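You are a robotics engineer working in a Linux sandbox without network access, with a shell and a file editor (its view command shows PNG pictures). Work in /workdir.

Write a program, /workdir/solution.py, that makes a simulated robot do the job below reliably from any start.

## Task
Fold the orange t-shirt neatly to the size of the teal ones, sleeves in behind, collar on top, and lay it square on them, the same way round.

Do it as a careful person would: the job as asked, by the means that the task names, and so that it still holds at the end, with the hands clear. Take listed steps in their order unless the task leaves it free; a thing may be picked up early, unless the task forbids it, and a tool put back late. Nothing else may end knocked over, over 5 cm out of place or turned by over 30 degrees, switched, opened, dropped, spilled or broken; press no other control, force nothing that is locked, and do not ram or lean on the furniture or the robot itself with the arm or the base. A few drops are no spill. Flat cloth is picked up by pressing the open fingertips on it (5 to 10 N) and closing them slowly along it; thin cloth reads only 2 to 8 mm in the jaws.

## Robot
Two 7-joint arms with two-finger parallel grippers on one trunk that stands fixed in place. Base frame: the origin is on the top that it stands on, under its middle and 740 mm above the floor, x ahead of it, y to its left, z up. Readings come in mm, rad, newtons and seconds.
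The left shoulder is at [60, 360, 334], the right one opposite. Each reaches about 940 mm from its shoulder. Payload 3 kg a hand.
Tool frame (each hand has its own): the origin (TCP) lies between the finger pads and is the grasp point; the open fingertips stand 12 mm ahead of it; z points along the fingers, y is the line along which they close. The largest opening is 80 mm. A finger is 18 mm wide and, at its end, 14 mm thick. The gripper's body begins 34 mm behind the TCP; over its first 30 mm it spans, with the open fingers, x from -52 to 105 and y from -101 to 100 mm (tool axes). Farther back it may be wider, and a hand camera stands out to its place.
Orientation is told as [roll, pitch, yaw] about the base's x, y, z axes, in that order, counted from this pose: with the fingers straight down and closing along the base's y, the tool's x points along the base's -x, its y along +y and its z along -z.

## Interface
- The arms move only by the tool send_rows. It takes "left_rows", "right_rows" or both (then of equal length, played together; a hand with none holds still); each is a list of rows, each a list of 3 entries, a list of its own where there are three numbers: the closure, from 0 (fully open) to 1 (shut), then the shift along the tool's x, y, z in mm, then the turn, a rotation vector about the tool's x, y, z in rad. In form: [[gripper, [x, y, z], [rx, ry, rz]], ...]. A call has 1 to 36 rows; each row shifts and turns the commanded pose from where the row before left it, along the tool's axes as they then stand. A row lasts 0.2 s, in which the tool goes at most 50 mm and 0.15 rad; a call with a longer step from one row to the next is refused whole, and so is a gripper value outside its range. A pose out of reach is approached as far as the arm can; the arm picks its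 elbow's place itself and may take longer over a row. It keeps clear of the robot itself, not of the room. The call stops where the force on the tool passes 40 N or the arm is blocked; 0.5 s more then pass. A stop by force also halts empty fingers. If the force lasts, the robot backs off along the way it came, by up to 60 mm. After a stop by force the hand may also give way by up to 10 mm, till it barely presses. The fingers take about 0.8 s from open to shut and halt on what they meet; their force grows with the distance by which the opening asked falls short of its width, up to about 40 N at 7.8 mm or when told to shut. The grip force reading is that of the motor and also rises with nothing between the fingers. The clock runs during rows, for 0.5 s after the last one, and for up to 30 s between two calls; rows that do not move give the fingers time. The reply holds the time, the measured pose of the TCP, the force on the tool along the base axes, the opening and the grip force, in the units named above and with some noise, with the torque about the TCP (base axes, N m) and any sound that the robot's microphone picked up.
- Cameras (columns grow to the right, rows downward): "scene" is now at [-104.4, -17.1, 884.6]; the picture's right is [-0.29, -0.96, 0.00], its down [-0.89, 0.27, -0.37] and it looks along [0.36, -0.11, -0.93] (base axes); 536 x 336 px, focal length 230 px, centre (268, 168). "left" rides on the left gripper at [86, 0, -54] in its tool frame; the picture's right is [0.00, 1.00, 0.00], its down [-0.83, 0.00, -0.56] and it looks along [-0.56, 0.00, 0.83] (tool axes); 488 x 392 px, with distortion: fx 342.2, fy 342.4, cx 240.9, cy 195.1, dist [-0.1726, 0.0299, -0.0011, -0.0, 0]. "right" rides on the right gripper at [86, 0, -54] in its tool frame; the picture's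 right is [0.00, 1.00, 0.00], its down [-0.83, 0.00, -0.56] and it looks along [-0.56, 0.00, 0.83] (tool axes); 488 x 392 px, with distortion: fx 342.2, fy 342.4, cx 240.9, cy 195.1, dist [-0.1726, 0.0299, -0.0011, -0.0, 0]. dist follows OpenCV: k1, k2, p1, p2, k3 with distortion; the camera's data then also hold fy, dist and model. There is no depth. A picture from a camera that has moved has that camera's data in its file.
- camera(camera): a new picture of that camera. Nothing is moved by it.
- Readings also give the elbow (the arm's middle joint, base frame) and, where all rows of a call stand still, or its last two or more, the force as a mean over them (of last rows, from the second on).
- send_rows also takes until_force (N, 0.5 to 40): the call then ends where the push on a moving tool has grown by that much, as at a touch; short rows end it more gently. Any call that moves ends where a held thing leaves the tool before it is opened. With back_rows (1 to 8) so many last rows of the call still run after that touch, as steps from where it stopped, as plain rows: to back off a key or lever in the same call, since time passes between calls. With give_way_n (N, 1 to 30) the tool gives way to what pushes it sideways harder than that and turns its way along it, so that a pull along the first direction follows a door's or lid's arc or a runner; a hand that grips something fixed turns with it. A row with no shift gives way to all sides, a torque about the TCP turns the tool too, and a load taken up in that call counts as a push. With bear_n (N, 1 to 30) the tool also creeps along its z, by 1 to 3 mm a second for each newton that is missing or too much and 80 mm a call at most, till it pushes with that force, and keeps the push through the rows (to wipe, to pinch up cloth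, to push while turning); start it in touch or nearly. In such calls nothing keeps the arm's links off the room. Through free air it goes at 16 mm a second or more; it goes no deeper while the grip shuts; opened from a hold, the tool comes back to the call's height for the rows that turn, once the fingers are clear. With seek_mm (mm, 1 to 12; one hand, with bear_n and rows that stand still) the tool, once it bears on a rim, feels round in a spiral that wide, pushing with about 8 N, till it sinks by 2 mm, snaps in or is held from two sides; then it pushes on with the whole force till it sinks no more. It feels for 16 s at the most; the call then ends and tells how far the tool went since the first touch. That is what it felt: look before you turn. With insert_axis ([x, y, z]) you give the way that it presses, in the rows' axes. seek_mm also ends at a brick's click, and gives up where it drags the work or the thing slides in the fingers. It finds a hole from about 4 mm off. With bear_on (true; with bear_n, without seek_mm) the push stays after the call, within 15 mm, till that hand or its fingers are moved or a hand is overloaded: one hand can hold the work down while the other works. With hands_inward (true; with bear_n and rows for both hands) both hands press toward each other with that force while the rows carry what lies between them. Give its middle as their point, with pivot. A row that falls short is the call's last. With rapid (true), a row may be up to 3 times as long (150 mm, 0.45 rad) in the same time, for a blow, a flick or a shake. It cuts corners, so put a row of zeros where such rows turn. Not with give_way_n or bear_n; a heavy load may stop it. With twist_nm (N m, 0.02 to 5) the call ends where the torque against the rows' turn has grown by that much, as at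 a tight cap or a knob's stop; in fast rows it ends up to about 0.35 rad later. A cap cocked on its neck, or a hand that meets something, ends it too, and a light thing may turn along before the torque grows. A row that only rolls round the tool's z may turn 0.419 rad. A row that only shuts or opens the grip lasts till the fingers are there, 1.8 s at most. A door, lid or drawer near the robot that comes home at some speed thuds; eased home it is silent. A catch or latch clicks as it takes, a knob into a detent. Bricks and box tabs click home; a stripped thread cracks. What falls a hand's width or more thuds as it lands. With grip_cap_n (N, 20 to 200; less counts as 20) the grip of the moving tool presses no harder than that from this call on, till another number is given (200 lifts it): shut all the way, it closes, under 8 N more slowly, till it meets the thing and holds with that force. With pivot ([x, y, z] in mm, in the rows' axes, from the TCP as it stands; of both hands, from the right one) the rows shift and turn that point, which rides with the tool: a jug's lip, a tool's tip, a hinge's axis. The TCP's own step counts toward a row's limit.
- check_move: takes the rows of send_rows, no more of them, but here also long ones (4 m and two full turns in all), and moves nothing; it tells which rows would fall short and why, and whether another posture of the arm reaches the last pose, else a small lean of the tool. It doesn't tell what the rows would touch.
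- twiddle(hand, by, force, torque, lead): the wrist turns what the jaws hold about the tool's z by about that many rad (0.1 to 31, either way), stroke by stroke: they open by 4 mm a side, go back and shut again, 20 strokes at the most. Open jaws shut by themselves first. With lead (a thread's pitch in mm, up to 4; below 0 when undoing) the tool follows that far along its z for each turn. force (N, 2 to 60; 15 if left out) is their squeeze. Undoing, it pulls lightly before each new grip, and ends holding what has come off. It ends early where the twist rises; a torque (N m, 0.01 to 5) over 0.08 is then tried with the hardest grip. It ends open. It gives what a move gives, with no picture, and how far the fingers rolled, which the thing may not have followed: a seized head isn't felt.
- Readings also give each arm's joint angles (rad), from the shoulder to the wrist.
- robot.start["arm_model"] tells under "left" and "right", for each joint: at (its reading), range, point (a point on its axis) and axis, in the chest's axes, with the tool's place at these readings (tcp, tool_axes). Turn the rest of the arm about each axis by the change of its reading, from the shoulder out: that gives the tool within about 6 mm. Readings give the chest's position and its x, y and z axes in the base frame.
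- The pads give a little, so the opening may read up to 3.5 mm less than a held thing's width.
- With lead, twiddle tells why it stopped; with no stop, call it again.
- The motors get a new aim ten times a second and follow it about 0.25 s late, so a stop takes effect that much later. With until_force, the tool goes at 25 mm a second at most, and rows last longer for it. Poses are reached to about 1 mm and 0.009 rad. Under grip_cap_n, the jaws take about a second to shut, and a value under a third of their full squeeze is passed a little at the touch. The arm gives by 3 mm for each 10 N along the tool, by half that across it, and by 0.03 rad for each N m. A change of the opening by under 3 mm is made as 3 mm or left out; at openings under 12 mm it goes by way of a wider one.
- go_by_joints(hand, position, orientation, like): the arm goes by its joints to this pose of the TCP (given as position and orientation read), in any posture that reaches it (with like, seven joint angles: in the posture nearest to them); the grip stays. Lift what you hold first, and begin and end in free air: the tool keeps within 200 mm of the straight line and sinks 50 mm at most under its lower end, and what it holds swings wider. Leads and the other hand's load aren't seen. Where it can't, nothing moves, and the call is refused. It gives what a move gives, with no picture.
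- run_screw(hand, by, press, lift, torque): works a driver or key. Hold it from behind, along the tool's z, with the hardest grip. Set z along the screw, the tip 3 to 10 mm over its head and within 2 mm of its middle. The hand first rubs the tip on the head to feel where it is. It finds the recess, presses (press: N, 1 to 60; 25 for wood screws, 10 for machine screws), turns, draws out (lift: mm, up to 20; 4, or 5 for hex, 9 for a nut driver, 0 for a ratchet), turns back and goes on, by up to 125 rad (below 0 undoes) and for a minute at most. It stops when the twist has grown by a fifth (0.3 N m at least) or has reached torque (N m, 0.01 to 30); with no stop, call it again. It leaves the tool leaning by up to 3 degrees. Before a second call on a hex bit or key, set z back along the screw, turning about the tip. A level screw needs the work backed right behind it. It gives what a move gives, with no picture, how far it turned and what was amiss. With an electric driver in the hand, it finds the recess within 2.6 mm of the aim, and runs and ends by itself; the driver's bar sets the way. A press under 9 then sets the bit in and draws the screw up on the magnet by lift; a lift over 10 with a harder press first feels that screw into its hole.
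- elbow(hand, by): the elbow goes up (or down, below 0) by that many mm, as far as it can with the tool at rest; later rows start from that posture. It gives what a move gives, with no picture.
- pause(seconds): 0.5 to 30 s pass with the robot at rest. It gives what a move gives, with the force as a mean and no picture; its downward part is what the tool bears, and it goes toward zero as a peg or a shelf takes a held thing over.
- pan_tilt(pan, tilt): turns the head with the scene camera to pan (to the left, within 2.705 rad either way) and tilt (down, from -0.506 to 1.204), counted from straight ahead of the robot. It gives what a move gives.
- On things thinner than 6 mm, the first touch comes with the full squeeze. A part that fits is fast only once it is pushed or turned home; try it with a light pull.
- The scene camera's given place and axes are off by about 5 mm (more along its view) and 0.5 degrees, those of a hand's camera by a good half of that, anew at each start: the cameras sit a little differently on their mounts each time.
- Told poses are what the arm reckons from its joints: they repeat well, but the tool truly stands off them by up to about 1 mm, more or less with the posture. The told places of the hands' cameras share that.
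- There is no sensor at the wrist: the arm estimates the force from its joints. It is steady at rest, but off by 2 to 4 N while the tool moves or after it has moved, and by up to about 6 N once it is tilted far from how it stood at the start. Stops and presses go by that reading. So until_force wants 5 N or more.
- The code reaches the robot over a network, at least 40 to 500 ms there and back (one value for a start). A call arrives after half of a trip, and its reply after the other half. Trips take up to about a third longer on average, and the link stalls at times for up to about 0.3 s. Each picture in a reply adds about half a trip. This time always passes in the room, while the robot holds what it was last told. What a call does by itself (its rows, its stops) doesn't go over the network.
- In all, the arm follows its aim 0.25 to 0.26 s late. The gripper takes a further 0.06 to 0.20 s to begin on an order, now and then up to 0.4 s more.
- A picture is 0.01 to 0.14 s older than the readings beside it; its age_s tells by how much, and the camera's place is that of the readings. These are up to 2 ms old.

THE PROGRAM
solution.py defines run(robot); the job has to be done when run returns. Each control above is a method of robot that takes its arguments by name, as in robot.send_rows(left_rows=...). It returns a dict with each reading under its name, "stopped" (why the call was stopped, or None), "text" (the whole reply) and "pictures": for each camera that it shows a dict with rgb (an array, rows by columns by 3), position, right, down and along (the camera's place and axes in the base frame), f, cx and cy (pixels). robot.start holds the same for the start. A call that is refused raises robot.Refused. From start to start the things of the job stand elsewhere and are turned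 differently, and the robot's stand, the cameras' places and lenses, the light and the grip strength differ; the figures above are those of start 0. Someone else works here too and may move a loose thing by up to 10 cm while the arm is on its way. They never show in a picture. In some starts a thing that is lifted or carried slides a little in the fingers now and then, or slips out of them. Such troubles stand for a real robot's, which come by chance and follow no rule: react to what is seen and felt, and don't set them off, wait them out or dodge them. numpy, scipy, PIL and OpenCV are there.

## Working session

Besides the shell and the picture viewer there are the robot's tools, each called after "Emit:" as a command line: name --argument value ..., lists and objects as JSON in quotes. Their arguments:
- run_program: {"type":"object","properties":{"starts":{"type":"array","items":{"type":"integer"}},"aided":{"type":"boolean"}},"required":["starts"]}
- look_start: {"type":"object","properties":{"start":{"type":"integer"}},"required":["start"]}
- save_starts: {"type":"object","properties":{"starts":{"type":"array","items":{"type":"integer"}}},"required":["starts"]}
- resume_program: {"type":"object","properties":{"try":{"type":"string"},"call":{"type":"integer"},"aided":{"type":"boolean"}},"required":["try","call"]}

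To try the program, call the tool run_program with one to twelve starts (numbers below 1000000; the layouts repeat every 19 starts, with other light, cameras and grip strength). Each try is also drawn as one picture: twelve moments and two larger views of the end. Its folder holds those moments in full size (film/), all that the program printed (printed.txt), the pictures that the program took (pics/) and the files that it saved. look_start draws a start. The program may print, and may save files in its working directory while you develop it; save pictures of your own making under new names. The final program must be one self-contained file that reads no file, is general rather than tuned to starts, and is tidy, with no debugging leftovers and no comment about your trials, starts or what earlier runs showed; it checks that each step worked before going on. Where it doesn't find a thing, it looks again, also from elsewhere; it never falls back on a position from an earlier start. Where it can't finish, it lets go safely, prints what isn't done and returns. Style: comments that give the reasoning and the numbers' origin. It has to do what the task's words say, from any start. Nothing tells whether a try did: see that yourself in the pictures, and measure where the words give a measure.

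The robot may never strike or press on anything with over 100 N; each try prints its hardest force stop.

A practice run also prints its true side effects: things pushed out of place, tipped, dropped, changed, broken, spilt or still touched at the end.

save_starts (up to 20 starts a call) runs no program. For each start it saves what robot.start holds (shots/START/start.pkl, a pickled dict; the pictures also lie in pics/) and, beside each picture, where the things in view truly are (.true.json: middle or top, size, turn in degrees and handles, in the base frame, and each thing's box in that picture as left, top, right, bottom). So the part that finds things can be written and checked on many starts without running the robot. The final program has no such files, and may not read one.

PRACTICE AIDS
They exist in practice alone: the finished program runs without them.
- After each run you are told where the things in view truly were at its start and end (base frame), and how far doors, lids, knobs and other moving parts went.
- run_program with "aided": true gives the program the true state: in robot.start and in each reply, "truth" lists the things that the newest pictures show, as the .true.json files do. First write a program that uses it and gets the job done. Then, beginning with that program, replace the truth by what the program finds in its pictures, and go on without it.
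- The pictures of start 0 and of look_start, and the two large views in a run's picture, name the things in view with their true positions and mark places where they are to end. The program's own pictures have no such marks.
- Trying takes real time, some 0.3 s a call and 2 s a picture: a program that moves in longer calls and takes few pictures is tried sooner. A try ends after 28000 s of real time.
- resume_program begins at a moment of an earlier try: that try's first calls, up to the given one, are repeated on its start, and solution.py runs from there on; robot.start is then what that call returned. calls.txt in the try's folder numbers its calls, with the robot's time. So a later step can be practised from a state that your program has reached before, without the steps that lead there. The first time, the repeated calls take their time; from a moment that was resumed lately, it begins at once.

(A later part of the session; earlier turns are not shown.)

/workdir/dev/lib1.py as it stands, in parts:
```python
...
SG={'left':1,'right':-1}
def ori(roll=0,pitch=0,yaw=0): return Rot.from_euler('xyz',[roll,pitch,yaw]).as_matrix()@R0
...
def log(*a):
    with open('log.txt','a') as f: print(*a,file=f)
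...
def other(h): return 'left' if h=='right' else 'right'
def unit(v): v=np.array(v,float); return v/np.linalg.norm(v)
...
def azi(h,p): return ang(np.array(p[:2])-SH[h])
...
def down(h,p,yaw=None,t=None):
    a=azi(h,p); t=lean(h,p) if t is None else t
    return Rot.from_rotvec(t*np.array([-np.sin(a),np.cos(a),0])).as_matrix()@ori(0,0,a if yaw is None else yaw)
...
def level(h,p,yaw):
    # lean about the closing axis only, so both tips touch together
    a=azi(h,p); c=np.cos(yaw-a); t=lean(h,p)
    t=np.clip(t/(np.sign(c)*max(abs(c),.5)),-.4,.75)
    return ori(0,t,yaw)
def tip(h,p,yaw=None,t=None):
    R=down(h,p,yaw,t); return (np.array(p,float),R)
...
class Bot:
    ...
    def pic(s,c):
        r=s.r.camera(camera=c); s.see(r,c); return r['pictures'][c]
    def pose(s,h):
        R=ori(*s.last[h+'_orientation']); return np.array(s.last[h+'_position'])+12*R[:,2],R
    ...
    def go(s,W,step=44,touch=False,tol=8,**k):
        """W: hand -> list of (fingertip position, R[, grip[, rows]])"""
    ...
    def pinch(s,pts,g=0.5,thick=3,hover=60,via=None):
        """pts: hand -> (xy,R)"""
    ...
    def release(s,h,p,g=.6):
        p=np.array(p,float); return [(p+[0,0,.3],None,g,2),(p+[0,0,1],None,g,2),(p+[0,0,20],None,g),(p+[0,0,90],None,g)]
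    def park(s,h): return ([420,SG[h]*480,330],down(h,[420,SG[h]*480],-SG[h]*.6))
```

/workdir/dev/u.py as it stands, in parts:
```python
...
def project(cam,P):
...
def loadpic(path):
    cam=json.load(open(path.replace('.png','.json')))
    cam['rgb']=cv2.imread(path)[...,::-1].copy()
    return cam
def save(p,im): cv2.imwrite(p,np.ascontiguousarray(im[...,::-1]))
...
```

View /tmp/m0.png

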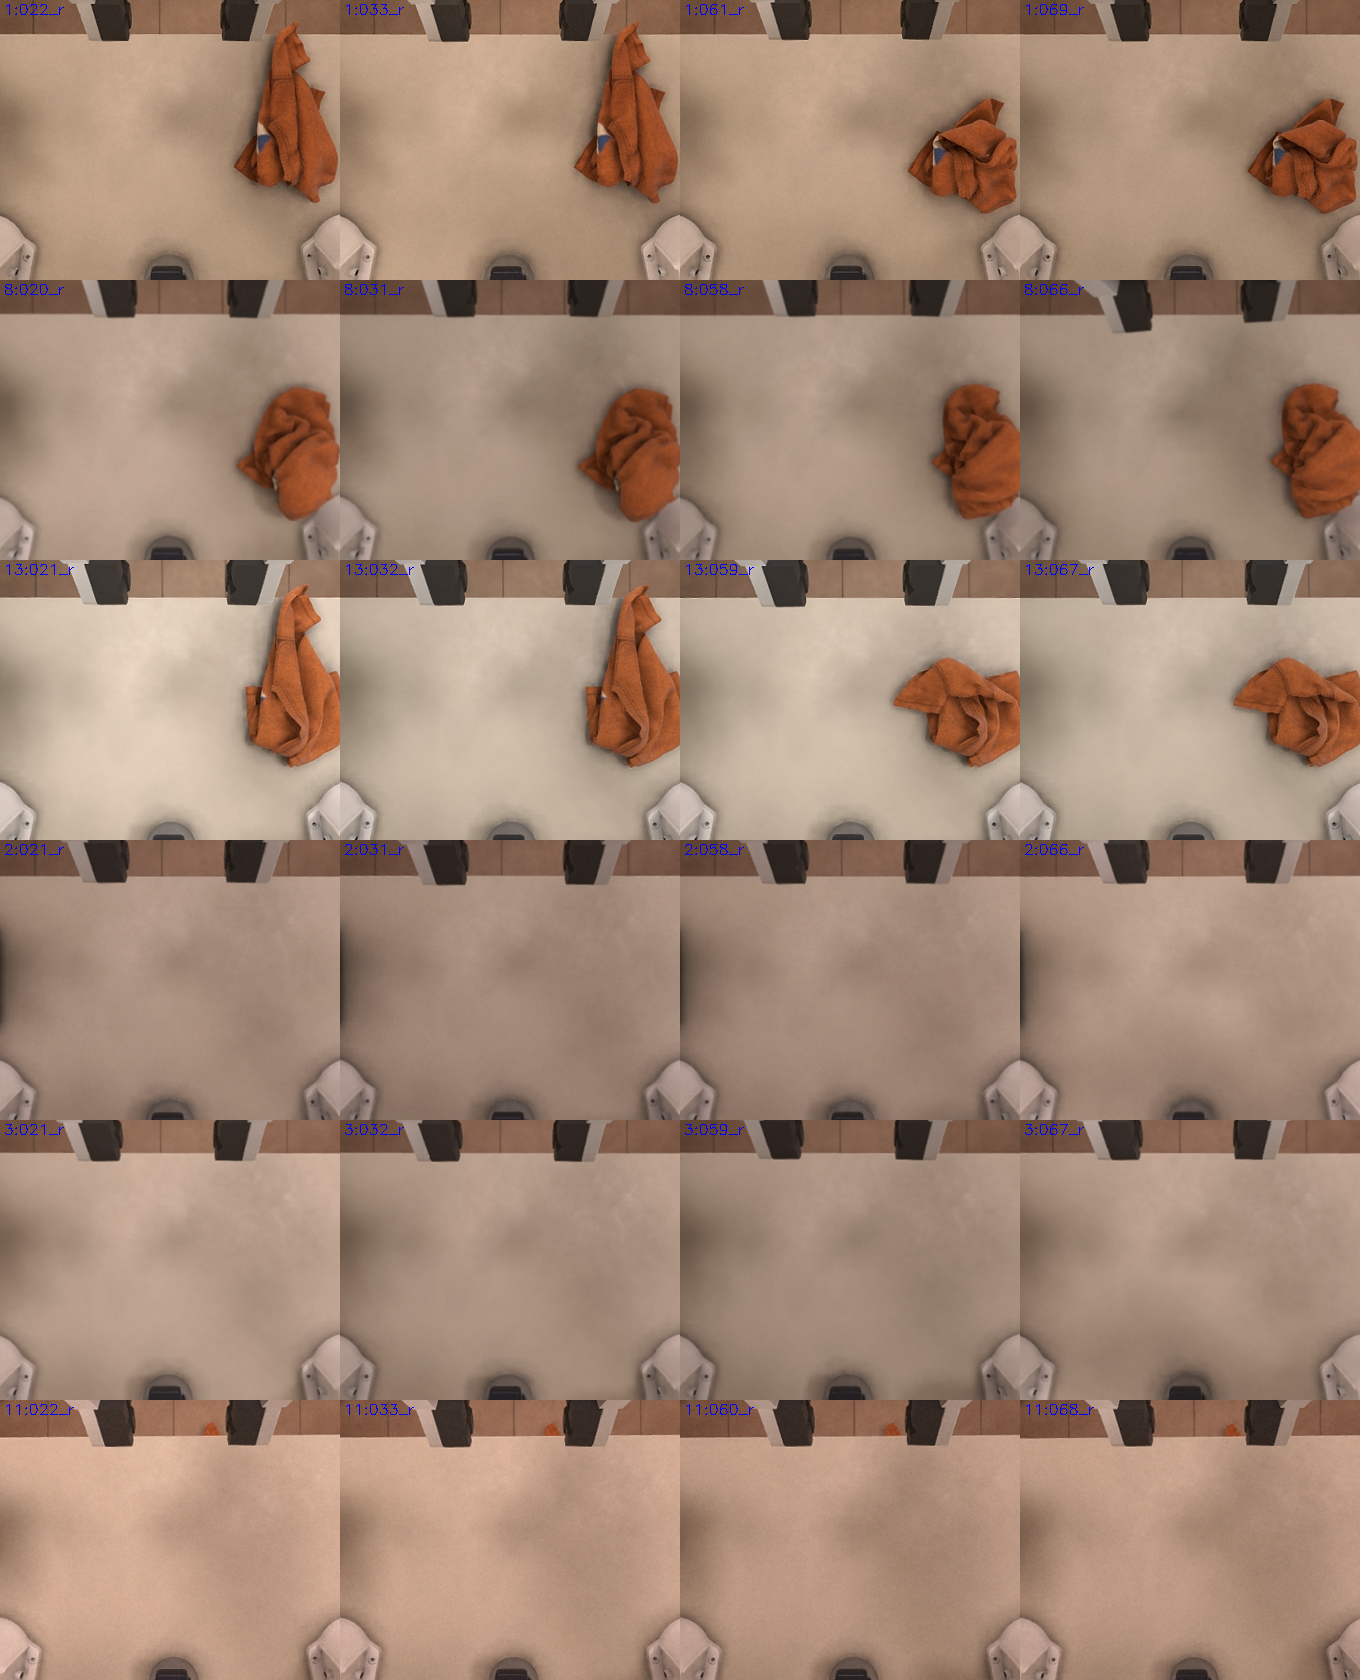

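```bash
cd /workdir; ls; ls runs | tail -12; cat dev/lib1.py; cat dev/e7.py; cat dev/u.py; cat dev/sheet.py
```

```text
dev
pics
runs
shots
solution.py
start0
009_start1
009_start11
009_start13
009_start2
009_start3
009_start8
010_start1
010_start11
010_start13
010_start2
010_start3
010_start8
import time, json
import numpy as np, cv2
from scipy.spatial.transform import Rotation as Rot
R0=np.diag([-1.,1.,-1.])
SG={'left':1,'right':-1}
def ori(roll=0,pitch=0,yaw=0): return Rot.from_euler('xyz',[roll,pitch,yaw]).as_matrix()@R0
def rpy(R): return Rot.from_matrix(R@R0).as_euler('xyz')
def log(*a):
    with open('log.txt','a') as f: print(*a,file=f)
SH={'left':np.array([60.,360]),'right':np.array([60.,-360])}
def other(h): return 'left' if h=='right' else 'right'
def unit(v): v=np.array(v,float); return v/np.linalg.norm(v)
def ang(v): return float(np.arctan2(v[1],v[0]))
def rad(h,p): return float(np.hypot(*(np.array(p[:2])-SH[h])))
def azi(h,p): return ang(np.array(p[:2])-SH[h])
def lean(h,p): return float(np.clip((335-rad(h,p))/230,0,.75))
def down(h,p,yaw=None,t=None):
    a=azi(h,p); t=lean(h,p) if t is None else t
    return Rot.from_rotvec(t*np.array([-np.sin(a),np.cos(a),0])).as_matrix()@ori(0,0,a if yaw is None else yaw)
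def near_yaw(h,p,closing):
    a=azi(h,p); y=closing-np.pi/2
    return a+(y-a+np.pi/2)%np.pi-np.pi/2
def level(h,p,yaw):
    # lean about the closing axis only, so both tips touch together
    a=azi(h,p); c=np.cos(yaw-a); t=lean(h,p)
    t=np.clip(t/(np.sign(c)*max(abs(c),.5)),-.4,.75)
    return ori(0,t,yaw)
def tip(h,p,yaw=None,t=None):
    R=down(h,p,yaw,t); return (np.array(p,float),R)
class Short(Exception): pass
class Bot:
    def __init__(s,robot):
        s.r=robot; s.last=robot.start; s.truth=None
        s.grip={h:(1. if s.gap(h)<20 else 1-s.gap(h)/80) for h in SG}; s.aim={}
    def gap(s,h): return s.last[h+'_finger_gap']
    def see(s,r,c):
        for t in r.get('truth') or []:
            if 'orange' in t['name']: s.truth=t; log('pic',c,[[int(x) for x in p] for p in t['own_corners']],t['neck'],t['lies_open'],t['top_z'])
            if 'teal' in t['name'] and t['centre'][2]>20: s.pile=t
    def pic(s,c):
        r=s.r.camera(camera=c); s.see(r,c); return r['pictures'][c]
    def pose(s,h):
        R=ori(*s.last[h+'_orientation']); return np.array(s.last[h+'_position'])+12*R[:,2],R
    def rows(s,h,path,start):
        p,R=start; p=p-12*R[:,2]; out=[]
        for q,Q,g in path:
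            q=q-12*Q[:,2]
            out.append([float(g),(R.T@(q-p)).tolist(),Rot.from_matrix(R.T@Q).as_rotvec().tolist()]); p,R=q,Q
        return out
    def go(s,W,step=44,touch=False,tol=8,**k):
        """W: hand -> list of (fingertip position, R[, grip[, rows]])"""
        st={h:(s.aim[h] if touch else s.pose(h)) for h in W}; cur={h:(*st[h],s.grip[h]) for h in W}; P={h:[] for h in W}
        for i in range(len(next(iter(W.values())))):
            n=1;G={}
            for h in W:
                p,R,g=cur[h]; q,Q,c,m=(list(W[h][i])+[None]*2)[:4]
                q=p if q is None else np.array(q,float); Q=R if Q is None else Q; c=g if c is None else c
                w=Rot.from_matrix(R.T@Q).as_rotvec(); G[h]=(p,R,q,w,g,c)
                n=max(n,m or 1,int(np.ceil(np.linalg.norm(q-p)/step)),int(np.ceil(np.linalg.norm(w)/(.14*max(1,step/46))))); cur[h]=(q,Q,c)
            for h,(p,R,q,w,g,c) in G.items(): P[h]+=[(p+(q-p)*j/n,R@Rot.from_rotvec(w*j/n).as_matrix(),g+(c-g)*j/n) for j in range(1,n+1)]
        rows={h:s.rows(h,P[h],st[h]) for h in W}; n=len(P[h])
        if step>48: k['rapid']=True
        for i in range(0,n,36):
            t=time.time(); L=s.last=s.r.send_rows(**{h+'_rows':r[i:i+36] for h,r in rows.items()},**k)
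            j=min(i+36,n)-1; err={h:np.linalg.norm(s.pose(h)[0]-P[h][j][0]) for h in W}
            log('t=%.1f r=%.0f n=%d'%(L['time'],time.time()-t,j+1-i),*['%s %s e%.0f F%s g%.1f el%s'%(h[0],np.round(s.pose(h)[0],1),err[h],L[h+'_ft_force'],s.gap(h),np.round(L[h+'_elbow'])) for h in W],L['stopped'] or '')
            for h in W: s.aim[h]=P[h][j][:2]; s.grip[h]=P[h][j][2]
            if L['stopped'] or max(err.values())>tol:
                log('SHORT',[l for l in L['text'].split('\n') if 'short' in l or 'stop' in l],{h:(np.round(P[h][j][0]),L[h+'_joint angles']) for h in W})
                raise Short(L['stopped'] or 'short')
        return s.last
    def pinch(s,pts,g=0.5,thick=3,hover=60,via=None):
        """pts: hand -> (xy,R)"""
        z={h:thick+9*abs(R[2,0])+(40*(1-g)+7)*abs(R[2,1]) for h,(p,R) in pts.items()}
        s.go({h:(via[h] if via else [])+[([*p,hover],R,g),([*p,z[h]+12],R)] for h,(p,R) in pts.items()})
        f0={h:s.last[h+'_ft_force'][2] for h in pts}
        s.go({h:[([*p,z[h]-2.2],R,g,2),(None,None,None,1)] for h,(p,R) in pts.items()})
        for k in range(4):
            f={h:s.last[h+'_ft_force'][2]-f0[h] for h in pts}
            if all(4<v<14 for v in f.values()): break
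            s.go({h:[(s.aim[h][0]+[0,0,(0 if 4<f[h]<14 else .3*(f[h]-8))],None),(None,None)] for h in pts},touch=True)
        s.go({h:[(s.aim[h][0]+[0,0,.3],None,1,4),(None,None,1)] for h in pts},touch=True,tol=12)
        if min(s.gap(h) for h in pts)<1: raise Short('empty')
    def release(s,h,p,g=.6):
        p=np.array(p,float); return [(p+[0,0,.3],None,g,2),(p+[0,0,1],None,g,2),(p+[0,0,20],None,g),(p+[0,0,90],None,g)]
    def park(s,h): return ([420,SG[h]*480,330],down(h,[420,SG[h]*480],-SG[h]*.6))
def look(b,x=350):
    b.go({'left':[b.park('left')],'right':[([x,-20,440],ori(0,0.59,0))]})
    b.pic('right')
    cs=np.array(b.truth['own_corners'])[:,:2]; return cs,np.array(b.truth['neck'][:2])
def run(robot):
    try: job(robot)
    except Short as e: log('ABORT',e); robot.camera(camera='scene')
def job(robot):
    b=Bot(robot); b.see(robot.start,'start')
    b.last=robot.pan_tilt(pan=0,tilt=1.15)
    var={226:0,256:1,316:0,271:1,288:0,295:1,223:0,272:1}[int(b.truth['centre'][0])]
    log('var',var)
    h='left'; o='right'
    for k in range(3):
        T=b.truth; c=np.array(T['own_corners'][3]); m=np.array(T['centre']); d=unit((m-c)[:2])
        b.go({o:[b.park(o)]})
        p=c[:2]+d*(7+2*k)
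        try:
            b.pinch({h:(p,level(h,p,near_yaw(h,p,ang(d)+np.pi/2)))},hover=100)
            b.go({h:[([*p,100],None),tip(h,[320,-100,580],t=-.3),(None,None,None,2)]}); break
        except Short: b.go({h:[([400,200,300],ori(),0.5)]}); b.pic('scene')
    b.go({h:[tip(h,[310,-160,510],t=-.2),tip(h,[330,280,60])]},step=40)
    b.go({o:[([330,-90,400],ori(0,0.59,0))]}); b.pic(o)
    cs=np.array(b.truth['own_corners']); m=np.array(b.truth['centre'])
    c=cs[2]; d=unit((m-c)[:2]); p=c[:2]+d*14
    b.pinch({o:(p,level(o,p,near_yaw(o,p,ang(d)+np.pi/2)))})
    def two(pts,rel=False,yaw=.9,**k): b.go({h:[tip(h,[x,sg*w,z],-sg*yaw) for x,w,z in pts]+(b.release(h,[pts[-1][0],sg*pts[-1][1],pts[-1][2]]) if rel else []) for h,sg in SG.items()},**k)
    two([(400,200,350),(420,245,450)])
    b.pic('scene')
    two([(560,245,400),(560,245,150),(400,245,60),(270,245,25)],rel=True,step=40)
    cs,nk=look(b)
    def side(a,c): return {'left':a,'right':c} if a[1]>c[1] else {'left':c,'right':a}
    w=120
    P={h:nk+[36,sg*w] for h,sg in SG.items()}
    b.pinch({h:(p,level(h,p,-SG[h]*1.1)) for h,p in P.items()},g=.6,thick=4,via={h:[tip(h,[330,sg*170,200],-sg*1.1)] for h,sg in SG.items()})
    if var==0: two([(nk[0]+30,w,40),(110,w,30),(105,w,12)],rel=True,yaw=1.3,step=30)
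    else:
        two([(400,w,300),(520,w,400),(550,w,150),(400,w,60),(110,w,30),(105,w,12)],rel=True,yaw=1.3,step=40)
    cs,nk=look(b)
    hm=(cs[0]+cs[1])/2; up=unit(nk-hm); e=np.array([up[1],-up[0]]); log('dims',np.linalg.norm(nk-hm),np.linalg.norm(cs[0]-cs[1]),np.linalg.norm(cs[2]-cs[3]))
    if b.truth['lies_open']<.8: raise Short('not flat')
    for h,sg in SG.items():
        b.go({other(h):[b.park(other(h))]})
        for hem,S in enumerate((side(cs[2],cs[3]),side(cs[0],cs[1]))):
            c=S[h]
            p=c-e*sg*14+up*(max(18,c[0]-478) if hem else -12); u=(p-hm)@e; D=2*(abs(u)-90); q=p-e*sg*D
            y0=azi(h,p) if not hem else 0
            b.pinch({h:(p,level(h,p,y0))},via={h:[tip(h,[330,sg*200,160],y0)]})
            W=[]
            for f in (.1,.3,.5,.7,.9,1):
                x=p+(q-p)*f; W.append(tip(h,[*x,6+10*f+0.62*D/2*np.sin(np.pi*f)**.8],y0))
            b.go({h:W+b.release(h,W[-1][0])},step=35)
    cs,nk=look(b)
    hm=(cs[0]+cs[1])/2; up=unit(nk-hm); e=np.array([up[1],-up[0]])
    P={h:nk-up*24+e*75*sg for h,sg in SG.items()}; a=ang(-up)
    Y={'left':a-np.pi/2,'right':a+np.pi/2}
    b.pinch({h:(p,level(h,p,Y[h])) for h,p in P.items()},thick=6,g=.4,via={h:[tip(h,[300,sg*120,200],Y[h])] for h,sg in SG.items()})
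    D=2*(215-30)
    W={h:[tip(h,[*(p-up*D*f),10+16*f+0.75*D/2*np.sin(np.pi*f)**.8],Y[h]) for f in (.1,.3,.5,.7,.9,1)] for h,p in P.items()}
    b.go({h:w+b.release(h,w[-1][0]) for h,w in W.items()},step=35)
    look(b); b.pic('scene')
import numpy as np, cv2, pickle, json
def project(cam,P):
    P=np.asarray(P,float); d=P-np.array(cam['position'])
    x=d@np.array(cam['right']); y=d@np.array(cam['down']); z=d@np.array(cam['along'])
    zz=np.maximum(z,1e-3); x=x/zz; y=y/zz
    r2=x*x+y*y
    if 'dist' in cam:
        k1,k2,p1,p2,k3=cam['dist']; k=1+k1*r2+k2*r2*r2+k3*r2**3
        x,y=x*k+2*p1*x*y+p2*(r2+2*x*x), y*k+p1*(r2+2*y*y)+2*p2*x*y
    u=cam['cx']+cam['f']*x; v=cam['cy']+cam.get('fy',cam['f'])*y
    bad=(z<1)|(r2>(1.3 if 'dist' in cam else 9))
    return np.stack([np.where(bad,-1e4,u),np.where(bad,-1e4,v)],-1)
def top(cam,x0,x1,y0,y1,res=2.0,z=0):
    xs=np.arange(x1,x0,-res); ys=np.arange(y1,y0,-res)
    X,Y=np.meshgrid(xs,ys,indexing='ij')
    uv=project(cam,np.stack([X,Y,np.full_like(X,z)],-1)).astype(np.float32)
    return cv2.remap(cam['rgb'],uv[...,0],uv[...,1],cv2.INTER_CUBIC)
def grid(im,x0,x1,y0,y1,res,step=100):
    im=im.copy()
    for x in range(int(np.ceil(x0/step))*step,int(x1),step):
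        r=int((x1-x)/res); 
        for y in range(int(np.ceil(y0/step))*step,int(y1),step):
            c=int((y1-y)/res); cv2.drawMarker(im,(c,r),(0,0,255) if (x==0 or y==0) else (255,255,255),cv2.MARKER_CROSS,4,1)
    return im
def loadpic(path):
    cam=json.load(open(path.replace('.png','.json')))
    cam['rgb']=cv2.imread(path)[...,::-1].copy()
    return cam
def save(p,im): cv2.imwrite(p,np.ascontiguousarray(im[...,::-1]))
def tile(ims,n):
    ims=list(ims)
    while len(ims)%n: ims.append(ims[0]*0)
    return np.vstack([np.hstack(ims[j:j+n]) for j in range(0,len(ims),n)])
import sys,glob
from u import *
run=sys.argv[1]; starts=sys.argv[2].split(','); cams=sys.argv[3].split(','); res=float(sys.argv[4]) if len(sys.argv)>4 else 2
rows=[]
for s in starts:
    r=[]
    for p in sorted(glob.glob(f'../runs/{run}_start{s}/pics/*.png')):
        n=p.split('/')[-1]
        if n.startswith('000') or not any(c in n for c in cams): continue
        im=top(loadpic(p),0,560,-340,340,res); cv2.putText(im,s+':'+n[:5],(3,14),0,.5,(0,0,255),1); r.append(im)
    rows.append(r)
n=max(map(len,rows))
save('/tmp/m0.png',np.vstack([np.hstack(r+[r[0]*0]*(n-len(r))) for r in rows]))
```

```bash
cd /workdir/dev; python3 sheet.py 010 1,13,2,3,11 right 2; ls ../runs/010_start13 ../runs/010_start13/pics
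```

```text
../runs/010_start13:
calls.txt
film
film.png
log.txt
pics
printed.txt
solution.py

../runs/010_start13/pics:
000_left.json
000_left.png
000_right.json
000_right.png
000_scene.json
000_scene.png
012_right.json
012_right.png
019_scene.json
019_scene.png
023_right.json
023_right.png
031_scene.json
031_scene.png
```

View /tmp/m0.png

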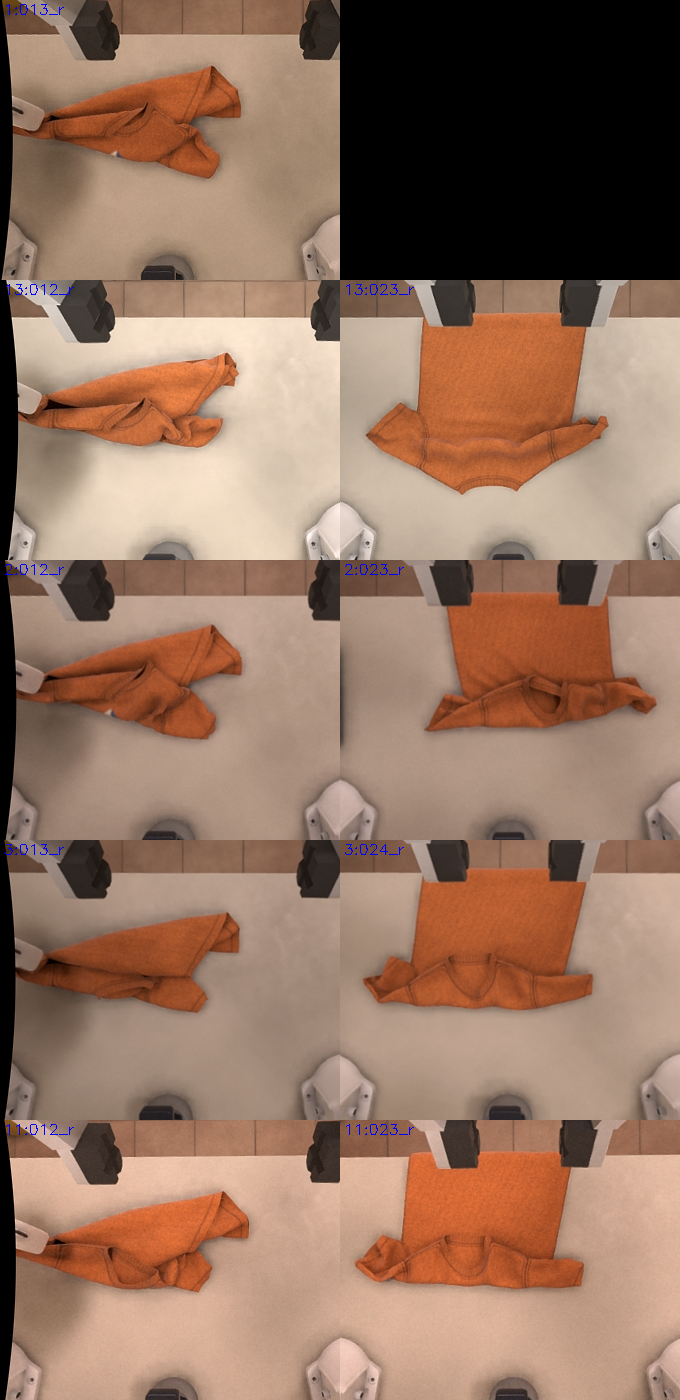

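View /workdir/runs/010_start13/film.png

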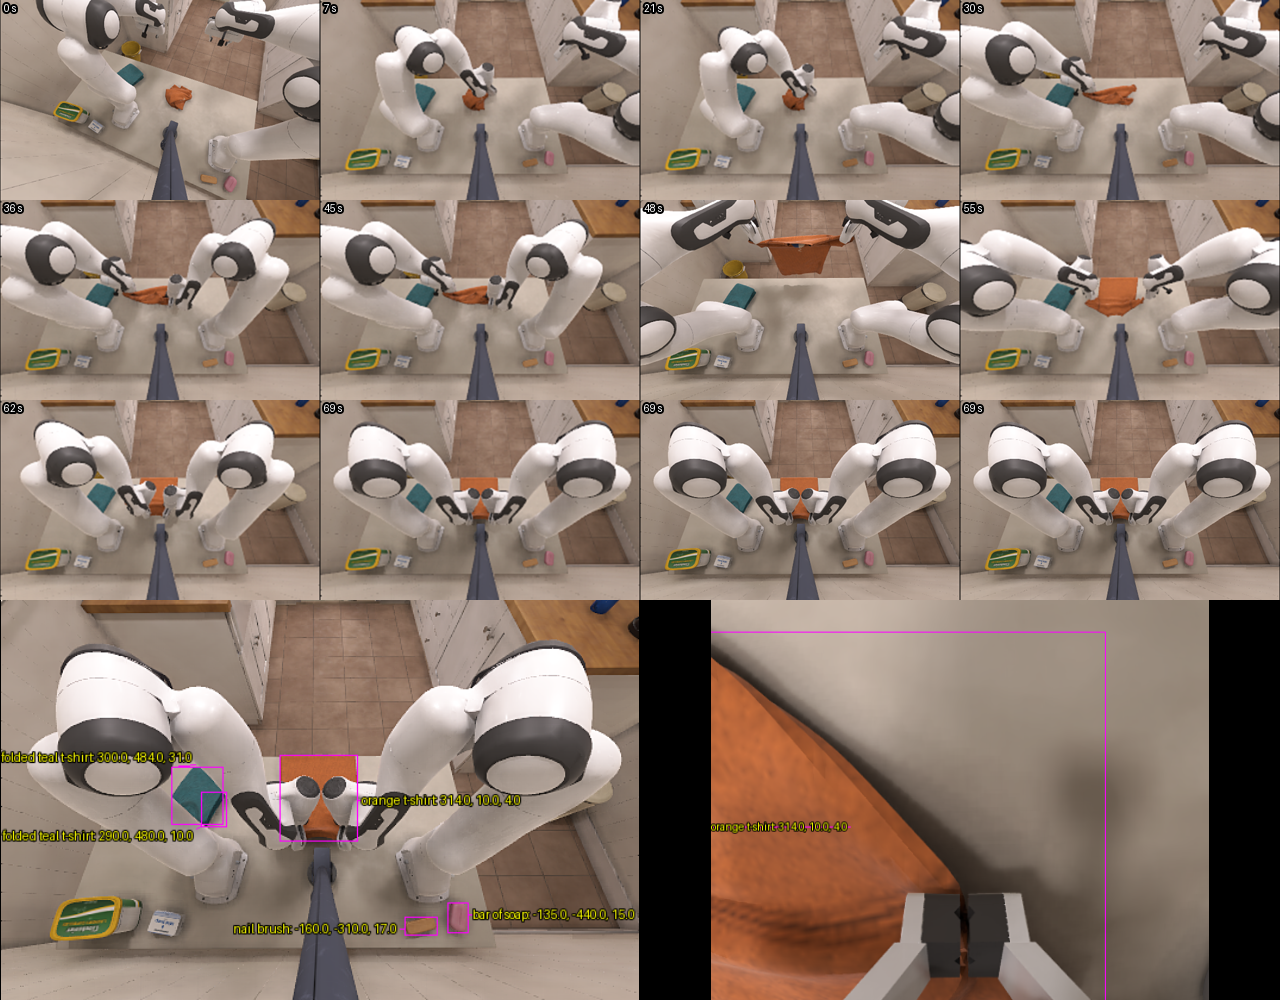

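```bash
cd /workdir; tail -8 runs/010_start13/calls.txt | cut -c1-200; tail -8 runs/010_start13/log.txt | cut -c1-330; python3 - <<'E'
import pickle
s=pickle.load(open('shots/13/start.pkl','rb'))
print(s['text'][:200]); print(s['arm_model']['left'])
E
```

```text
16 58.1 s send_rows
17 58.2 s camera
18 62.1 s send_rows
19 63.3 s send_rows
20 64.4 s send_rows
21 67.0 s send_rows
22 69.2 s send_rows
23 69.4 s camera
pic right [[516, 159, -63], [516, -143, -34], [281, -186, 25], [259, 279, 5]] [160.0, 43.0, 2.0] 0.78 35.0
t=62.1 r=5 n=15 l [197.5 160.7  20.4] e3 F[-1.0, 0.1, 0.6] g31.8 el[157. 264. 631.] r [194.9 -75.9  16.9] e2 F[0.5, -0.6, -1.3] g31.7 el[ 154. -238.  622.] 
t=63.3 r=5 n=3 l [196.3 163.    6.6] e1 F[0.7, -0.6, 2.4] g31.8 el[174. 254. 621.] r [195.8 -77.5   3.1] e1 F[-0.1, -0.5, 5.3] g31.7 el[ 162. -223.  613.] 
t=64.4 r=6 n=2 l [196.5 162.9   6.1] e2 F[-0.5, 0.4, 7.8] g31.8 el[174. 254. 621.] r [195.8 -77.5   3.2] e1 F[0.1, -0.5, 4.6] g31.7 el[ 162. -223.  613.] 
t=67.0 r=16 n=5 l [196.7 162.3   6. ] e2 F[0.5, -1.3, 4.8] g1.8 el[174. 254. 621.] r [196.2 -77.2   3.4] e1 F[1.3, 0.0, 1.1] g2.4 el[ 162. -223.  613.] 
t=69.2 r=15 n=14 l [156.6 121.9  34. ] e85 F[0.3, -1.1, 0.3] g1.8 el[125. 264. 639.] r [ 154.2 -119.8   35.5] e83 F[3.5, -1.1, -0.4] g2.4 el[ 123. -265.  640.] 
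SHORT ['left hand out of reach, approached as far as the arm can: row 4 (row 4: the arm would meet the other arm; short by 20.0 mm and 0.035 rad)', 'right hand out of reach, approached as far as the arm can: row 4 (row 4: the arm would meet the other arm; short by 18.0 mm and 0.035 rad)'] {'left': (array([105., 120., 102.]), [0.
ABORT short
time: 0.0
left_position: [560.3, 369.8, 260.1]
left_orientation: [0.0, 0.0, -0.002]
left_ft_force: [0.0, 0.0, 0.0]
left_wrist_torque: [0.0, 0.0, 0.0]
left_finger_gap: 80.0
left_gripper_force: 0.1
left
{'at': [-0.00611, -0.04939, -0.01361, 2.3267, -0.00087, 0.86429, -0.02042], 'range': [[-2.86234, 2.86234], [-1.72788, 1.72788], [-2.86234, 2.86234], [0.10472, 3.03687], [-2.86234, 2.86234], [-0.57596, 3.12414], [-3.64774, 2.07694]], 'point': [[60.0, 360.0, 0.0], [60.0, 360.0, 0.0], [44.4, 359.9, 315.6], [126.8, 361.5, 319.7], [472.3, 368.2, 133.2], [472.3, 368.2, 133.2], [560.3, 369.9, 26.2]], 'axis': [[0.0, 0.0, -1.0], [-0.0062, 1.0, 0.0], [0.0495, 0.0003, -0.9988], [-0.0198, 0.9998, -0.0007], [-0.7605, -0.0146, 0.6492], [-0.0192, 0.9998, 0.0], [0.0, 0.0, 1.0]], 'slides': [False, False, False, False, False, False, False], 'tcp': [560.3, 369.9, -73.8], 'tool_axes': [[-1.0, 0.0012, 0.0], [0.0012, 1.0, 0.0], [0.0, 0.0, -1.0]]}
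```

```bash
cd /workdir; python3 - <<'E'
import re
s=open('dev/lib1.py').read()
s=s.replace("out.append([float(g),","out.append([float(np.clip(g,0,1)),")
s=s.replace("[(s.aim[h][0]+[0,0,.3],None,1,4),(None,None,1)]","[(s.aim[h][0],None,1,1),(None,None,1)]")
s+='''
def look(b,x=350,y=-20,z=440):
    b.go({'left':[b.park('left')],'right':[([x,y,z],ori(0,0.59,0))]})
    b.pic('right')
    cs=np.array(b.truth['own_corners'])[:,:2]; return cs,np.array(b.truth['neck'][:2])
def run(robot):
    try: job(robot)
    except Short as e: log('ABORT',e); robot.camera(camera='scene')
'''
open('dev/lib1.py','w').write(s)
E
cat > dev/e8.py <<'E'
def job(robot):
    b=Bot(robot)
    b.go({h:[([b.pose(h)[0][0]-5,SG[h]*135,14],None)]+b.release(h,[b.pose(h)[0][0]-5,SG[h]*135,14])[:3]+[tip(h,[260,SG[h]*170,120],-SG[h]*1.1)] for h in SG},tol=25)
    cs,nk=look(b)
    def side(a,c): return {'left':a,'right':c} if a[1]>c[1] else {'left':c,'right':a}
    hm=(cs[0]+cs[1])/2; up=unit(nk-hm); e=np.array([up[1],-up[0]]); log('dims',np.linalg.norm(nk-hm),np.linalg.norm(cs[0]-cs[1]),np.linalg.norm(cs[2]-cs[3]))
E
cat dev/lib1.py dev/e8.py > solution.py
```

```text
(no output)
```

Emit:
resume_program --try "010_start13" --call 22 --aided true

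```text
start 13: the program ran to its end; ended at 76 s after 3 calls; force stops 0; side effects: none; picture: runs/011_start13/film.png
truly, at the start (base frame, mm): orange t-shirt middle [288.0, 42.0, 22.0], its own corners (two of the hem, then the upper outer ends) [[326.0, 82.0, 3.0], [286.0, 35.0, 2.0], [234.0, 87.0, 1.0], [371.0, -49.0, 2.0]], the middle of its top edge [258.0, -8.0, 2.0], 22% lying open; folded teal t-shirt middle [300.0, 484.0, 31.0], turned 68.0 degrees; folded teal t-shirt middle [290.0, 480.0, 10.0], turned 66.0 degrees
truly, at the end (base frame, mm): orange t-shirt middle [313.0, 12.0, 1.0], its own corners (two of the hem, then the upper outer ends) [[516.0, 173.0, -28.0], [515.0, -131.0, -44.0], [210.0, -226.0, 7.0], [206.0, 240.0, 4.0]], the middle of its top edge [123.0, 19.0, 2.0], 89% lying open; folded teal t-shirt middle [300.0, 484.0, 31.0], turned 68.0 degrees; folded teal t-shirt middle [290.0, 480.0, 10.0], turned 66.0 degrees
```

```bash
cd /workdir; tail -4 runs/011_start13/log.txt | cut -c1-250; tail -4 runs/011_start13/calls.txt; ls runs/011_start13/pics; cd dev; python3 sheet.py 011 13 right 1
```

```text
t=72.6 r=18 n=10 l [260.7 168.9 119.8] e1 F[0.6, -1.0, -0.4] g31.8 el[ 39. 336. 659.] r [ 259.2 -170.5  120.6] e1 F[2.1, -0.3, -0.7] g32.4 el[  36. -338.  659.] 
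t=75.3 r=2 n=10 l [421.6 479.7 329.9] e2 F[1.4, -1.2, -0.3] g31.8 el[-32. 365. 647.] r [350.8 -18.5 439.1] e2 F[0.1, 2.0, -0.3] g32.4 el[ 106. -315.  654.] 
pic right [[516, 173, -28], [515, -131, -44], [210, -226, 7], [206, 240, 4]] [123.0, 19.0, 2.0] 0.89 19.0
dims 392.50509550832584 304.00164473239283 466.0171670657638
22 69.2 s send_rows
23 72.6 s send_rows
24 75.3 s send_rows
25 75.5 s camera
035_right.json
035_right.png
```

View /tmp/m0.png

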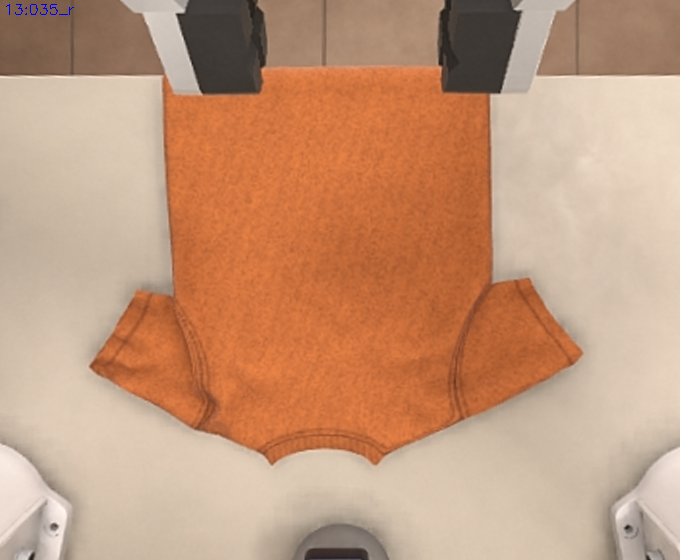

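```bash
cd /workdir; cat runs/011_start13/pics/035_right.json; echo; cat shots/13/pics/000_right.json; echo; cd dev; python3 - <<'E'
from u import *
c=loadpic('../runs/011_start13/pics/035_right.png')
print(c['rgb'].shape)
im=cv2.resize(c['rgb'],None,fx=2,fy=2)
for p in project(c,[[516, 173, -28], [515, -131, -44], [210, -226, 7], [206, 240, 4],[123,19,2],[0,0,0],[510,0,0],[510,300,0]]):
    cv2.circle(im,(int(2*p[0]),int(2*p[1])),4,(0,0,255),-1)
save('/tmp/a.png',im)
E
```

```text
{"position": [314.5, -18.5, 541.2], "right": [-0.0014, 1.0, -0.0051], "down": [1.0, 0.0014, 0.0074], "along": [0.0074, -0.0051, -0.9999], "f": 342.2, "cx": 240.9, "cy": 195.1, "fy": 342.4, "dist": [-0.1726, 0.0299, -0.0011, -0.0, 0], "model": "radial", "age_s": 0.133}
{"position": [485.7, -76.0, 395.0], "right": [0.0012, 1.0, 0.0004], "down": [0.828, -0.0012, 0.5607], "along": [0.5606, -0.0003, -0.828], "f": 342.2, "cx": 240.9, "cy": 195.1, "fy": 342.4, "dist": [-0.1726, 0.0299, -0.0011, -0.0, 0], "model": "radial", "age_s": 0.127}
(392, 488, 3)
```

View /tmp/a.png

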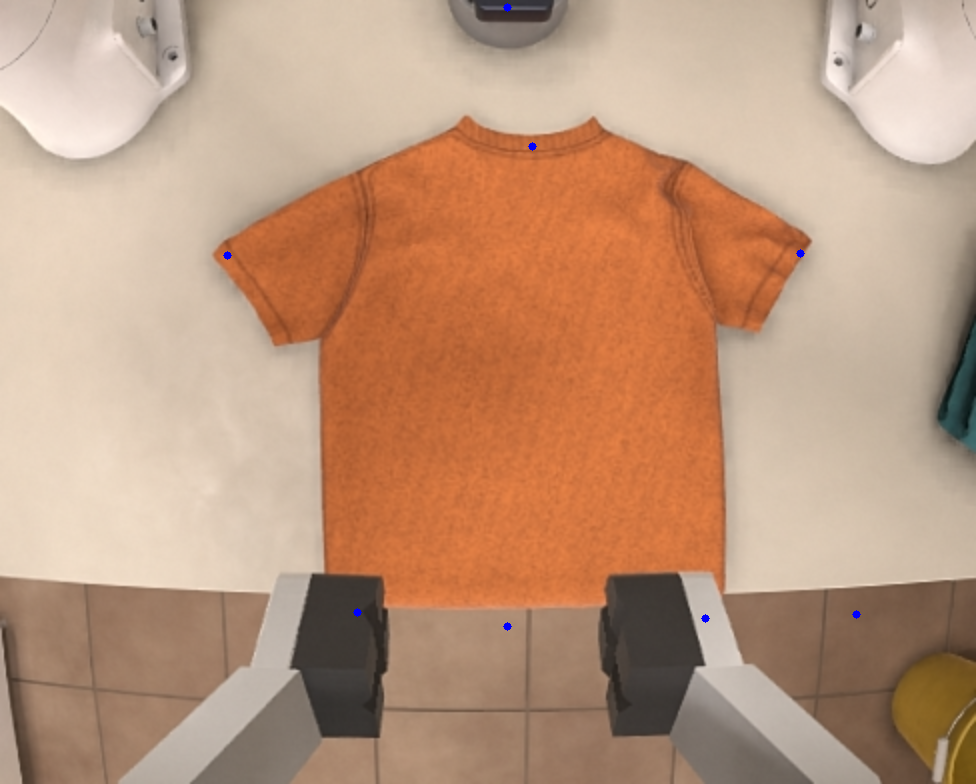

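```bash
cd /workdir; cat > dev/e9.py <<'E'
def job(robot):
    b=Bot(robot)
    yc=12
    for h,sg,pts in (('right',-1,[(208,-224),(470,-138)]),('left',1,[(200,232),(470,162)])):
        b.go({other(h):[b.park(other(h))]})
        for hem,p in enumerate(pts):
            p=np.array(p,float); D=2*(abs(p[1]-yc)-92); q=p-[0,sg*D]
            y0=azi(h,p) if not hem else 0
            y0=0
            b.pinch({h:(p,level(h,p,y0) if hem else down(h,p,sg*-1.2,None) if 0 else level(h,p,-sg*.6))},via={h:[tip(h,[330,sg*200,160],y0 if hem else -sg*.6)]},g=.6)
            y0=0 if hem else -sg*.6
            W=[]
            for f in (.1,.3,.5,.7,.9,1):
                x=p+(q-p)*f; W.append(tip(h,[*x,6+10*f+0.62*D/2*np.sin(np.pi*f)**.8],y0))
            b.go({h:W+b.release(h,W[-1][0])},step=35)
            look(b)
            b.go({other(h):[b.park(other(h))]})
E
cat dev/lib1.py dev/e9.py > solution.py
```

```text
(no output)
```

Emit:
resume_program --try "011_start13" --call 25 --aided true

```text
start 13: the program ran to its end; ended at 98 s after 12 calls; force stops 0; side effects: kite tee is still touched; picture: runs/012_start13/film.png
truly, at the start (base frame, mm): orange t-shirt middle [288.0, 42.0, 22.0], its own corners (two of the hem, then the upper outer ends) [[326.0, 82.0, 3.0], [286.0, 35.0, 2.0], [234.0, 87.0, 1.0], [371.0, -49.0, 2.0]], the middle of its top edge [258.0, -8.0, 2.0], 22% lying open; folded teal t-shirt middle [300.0, 484.0, 31.0], turned 68.0 degrees; folded teal t-shirt middle [290.0, 480.0, 10.0], turned 66.0 degrees
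truly, at the end (base frame, mm): orange t-shirt middle [314.0, 47.0, 4.0], its own corners (two of the hem, then the upper outer ends) [[519.0, 171.0, -29.0], [491.0, -144.0, 2.0], [210.0, 56.0, 11.0], [206.0, 240.0, 5.0]], the middle of its top edge [123.0, 13.0, 2.0], 67% lying open; folded teal t-shirt middle [300.0, 484.0, 31.0], turned 68.0 degrees; folded teal t-shirt middle [290.0, 480.0, 10.0], turned 66.0 degrees
```

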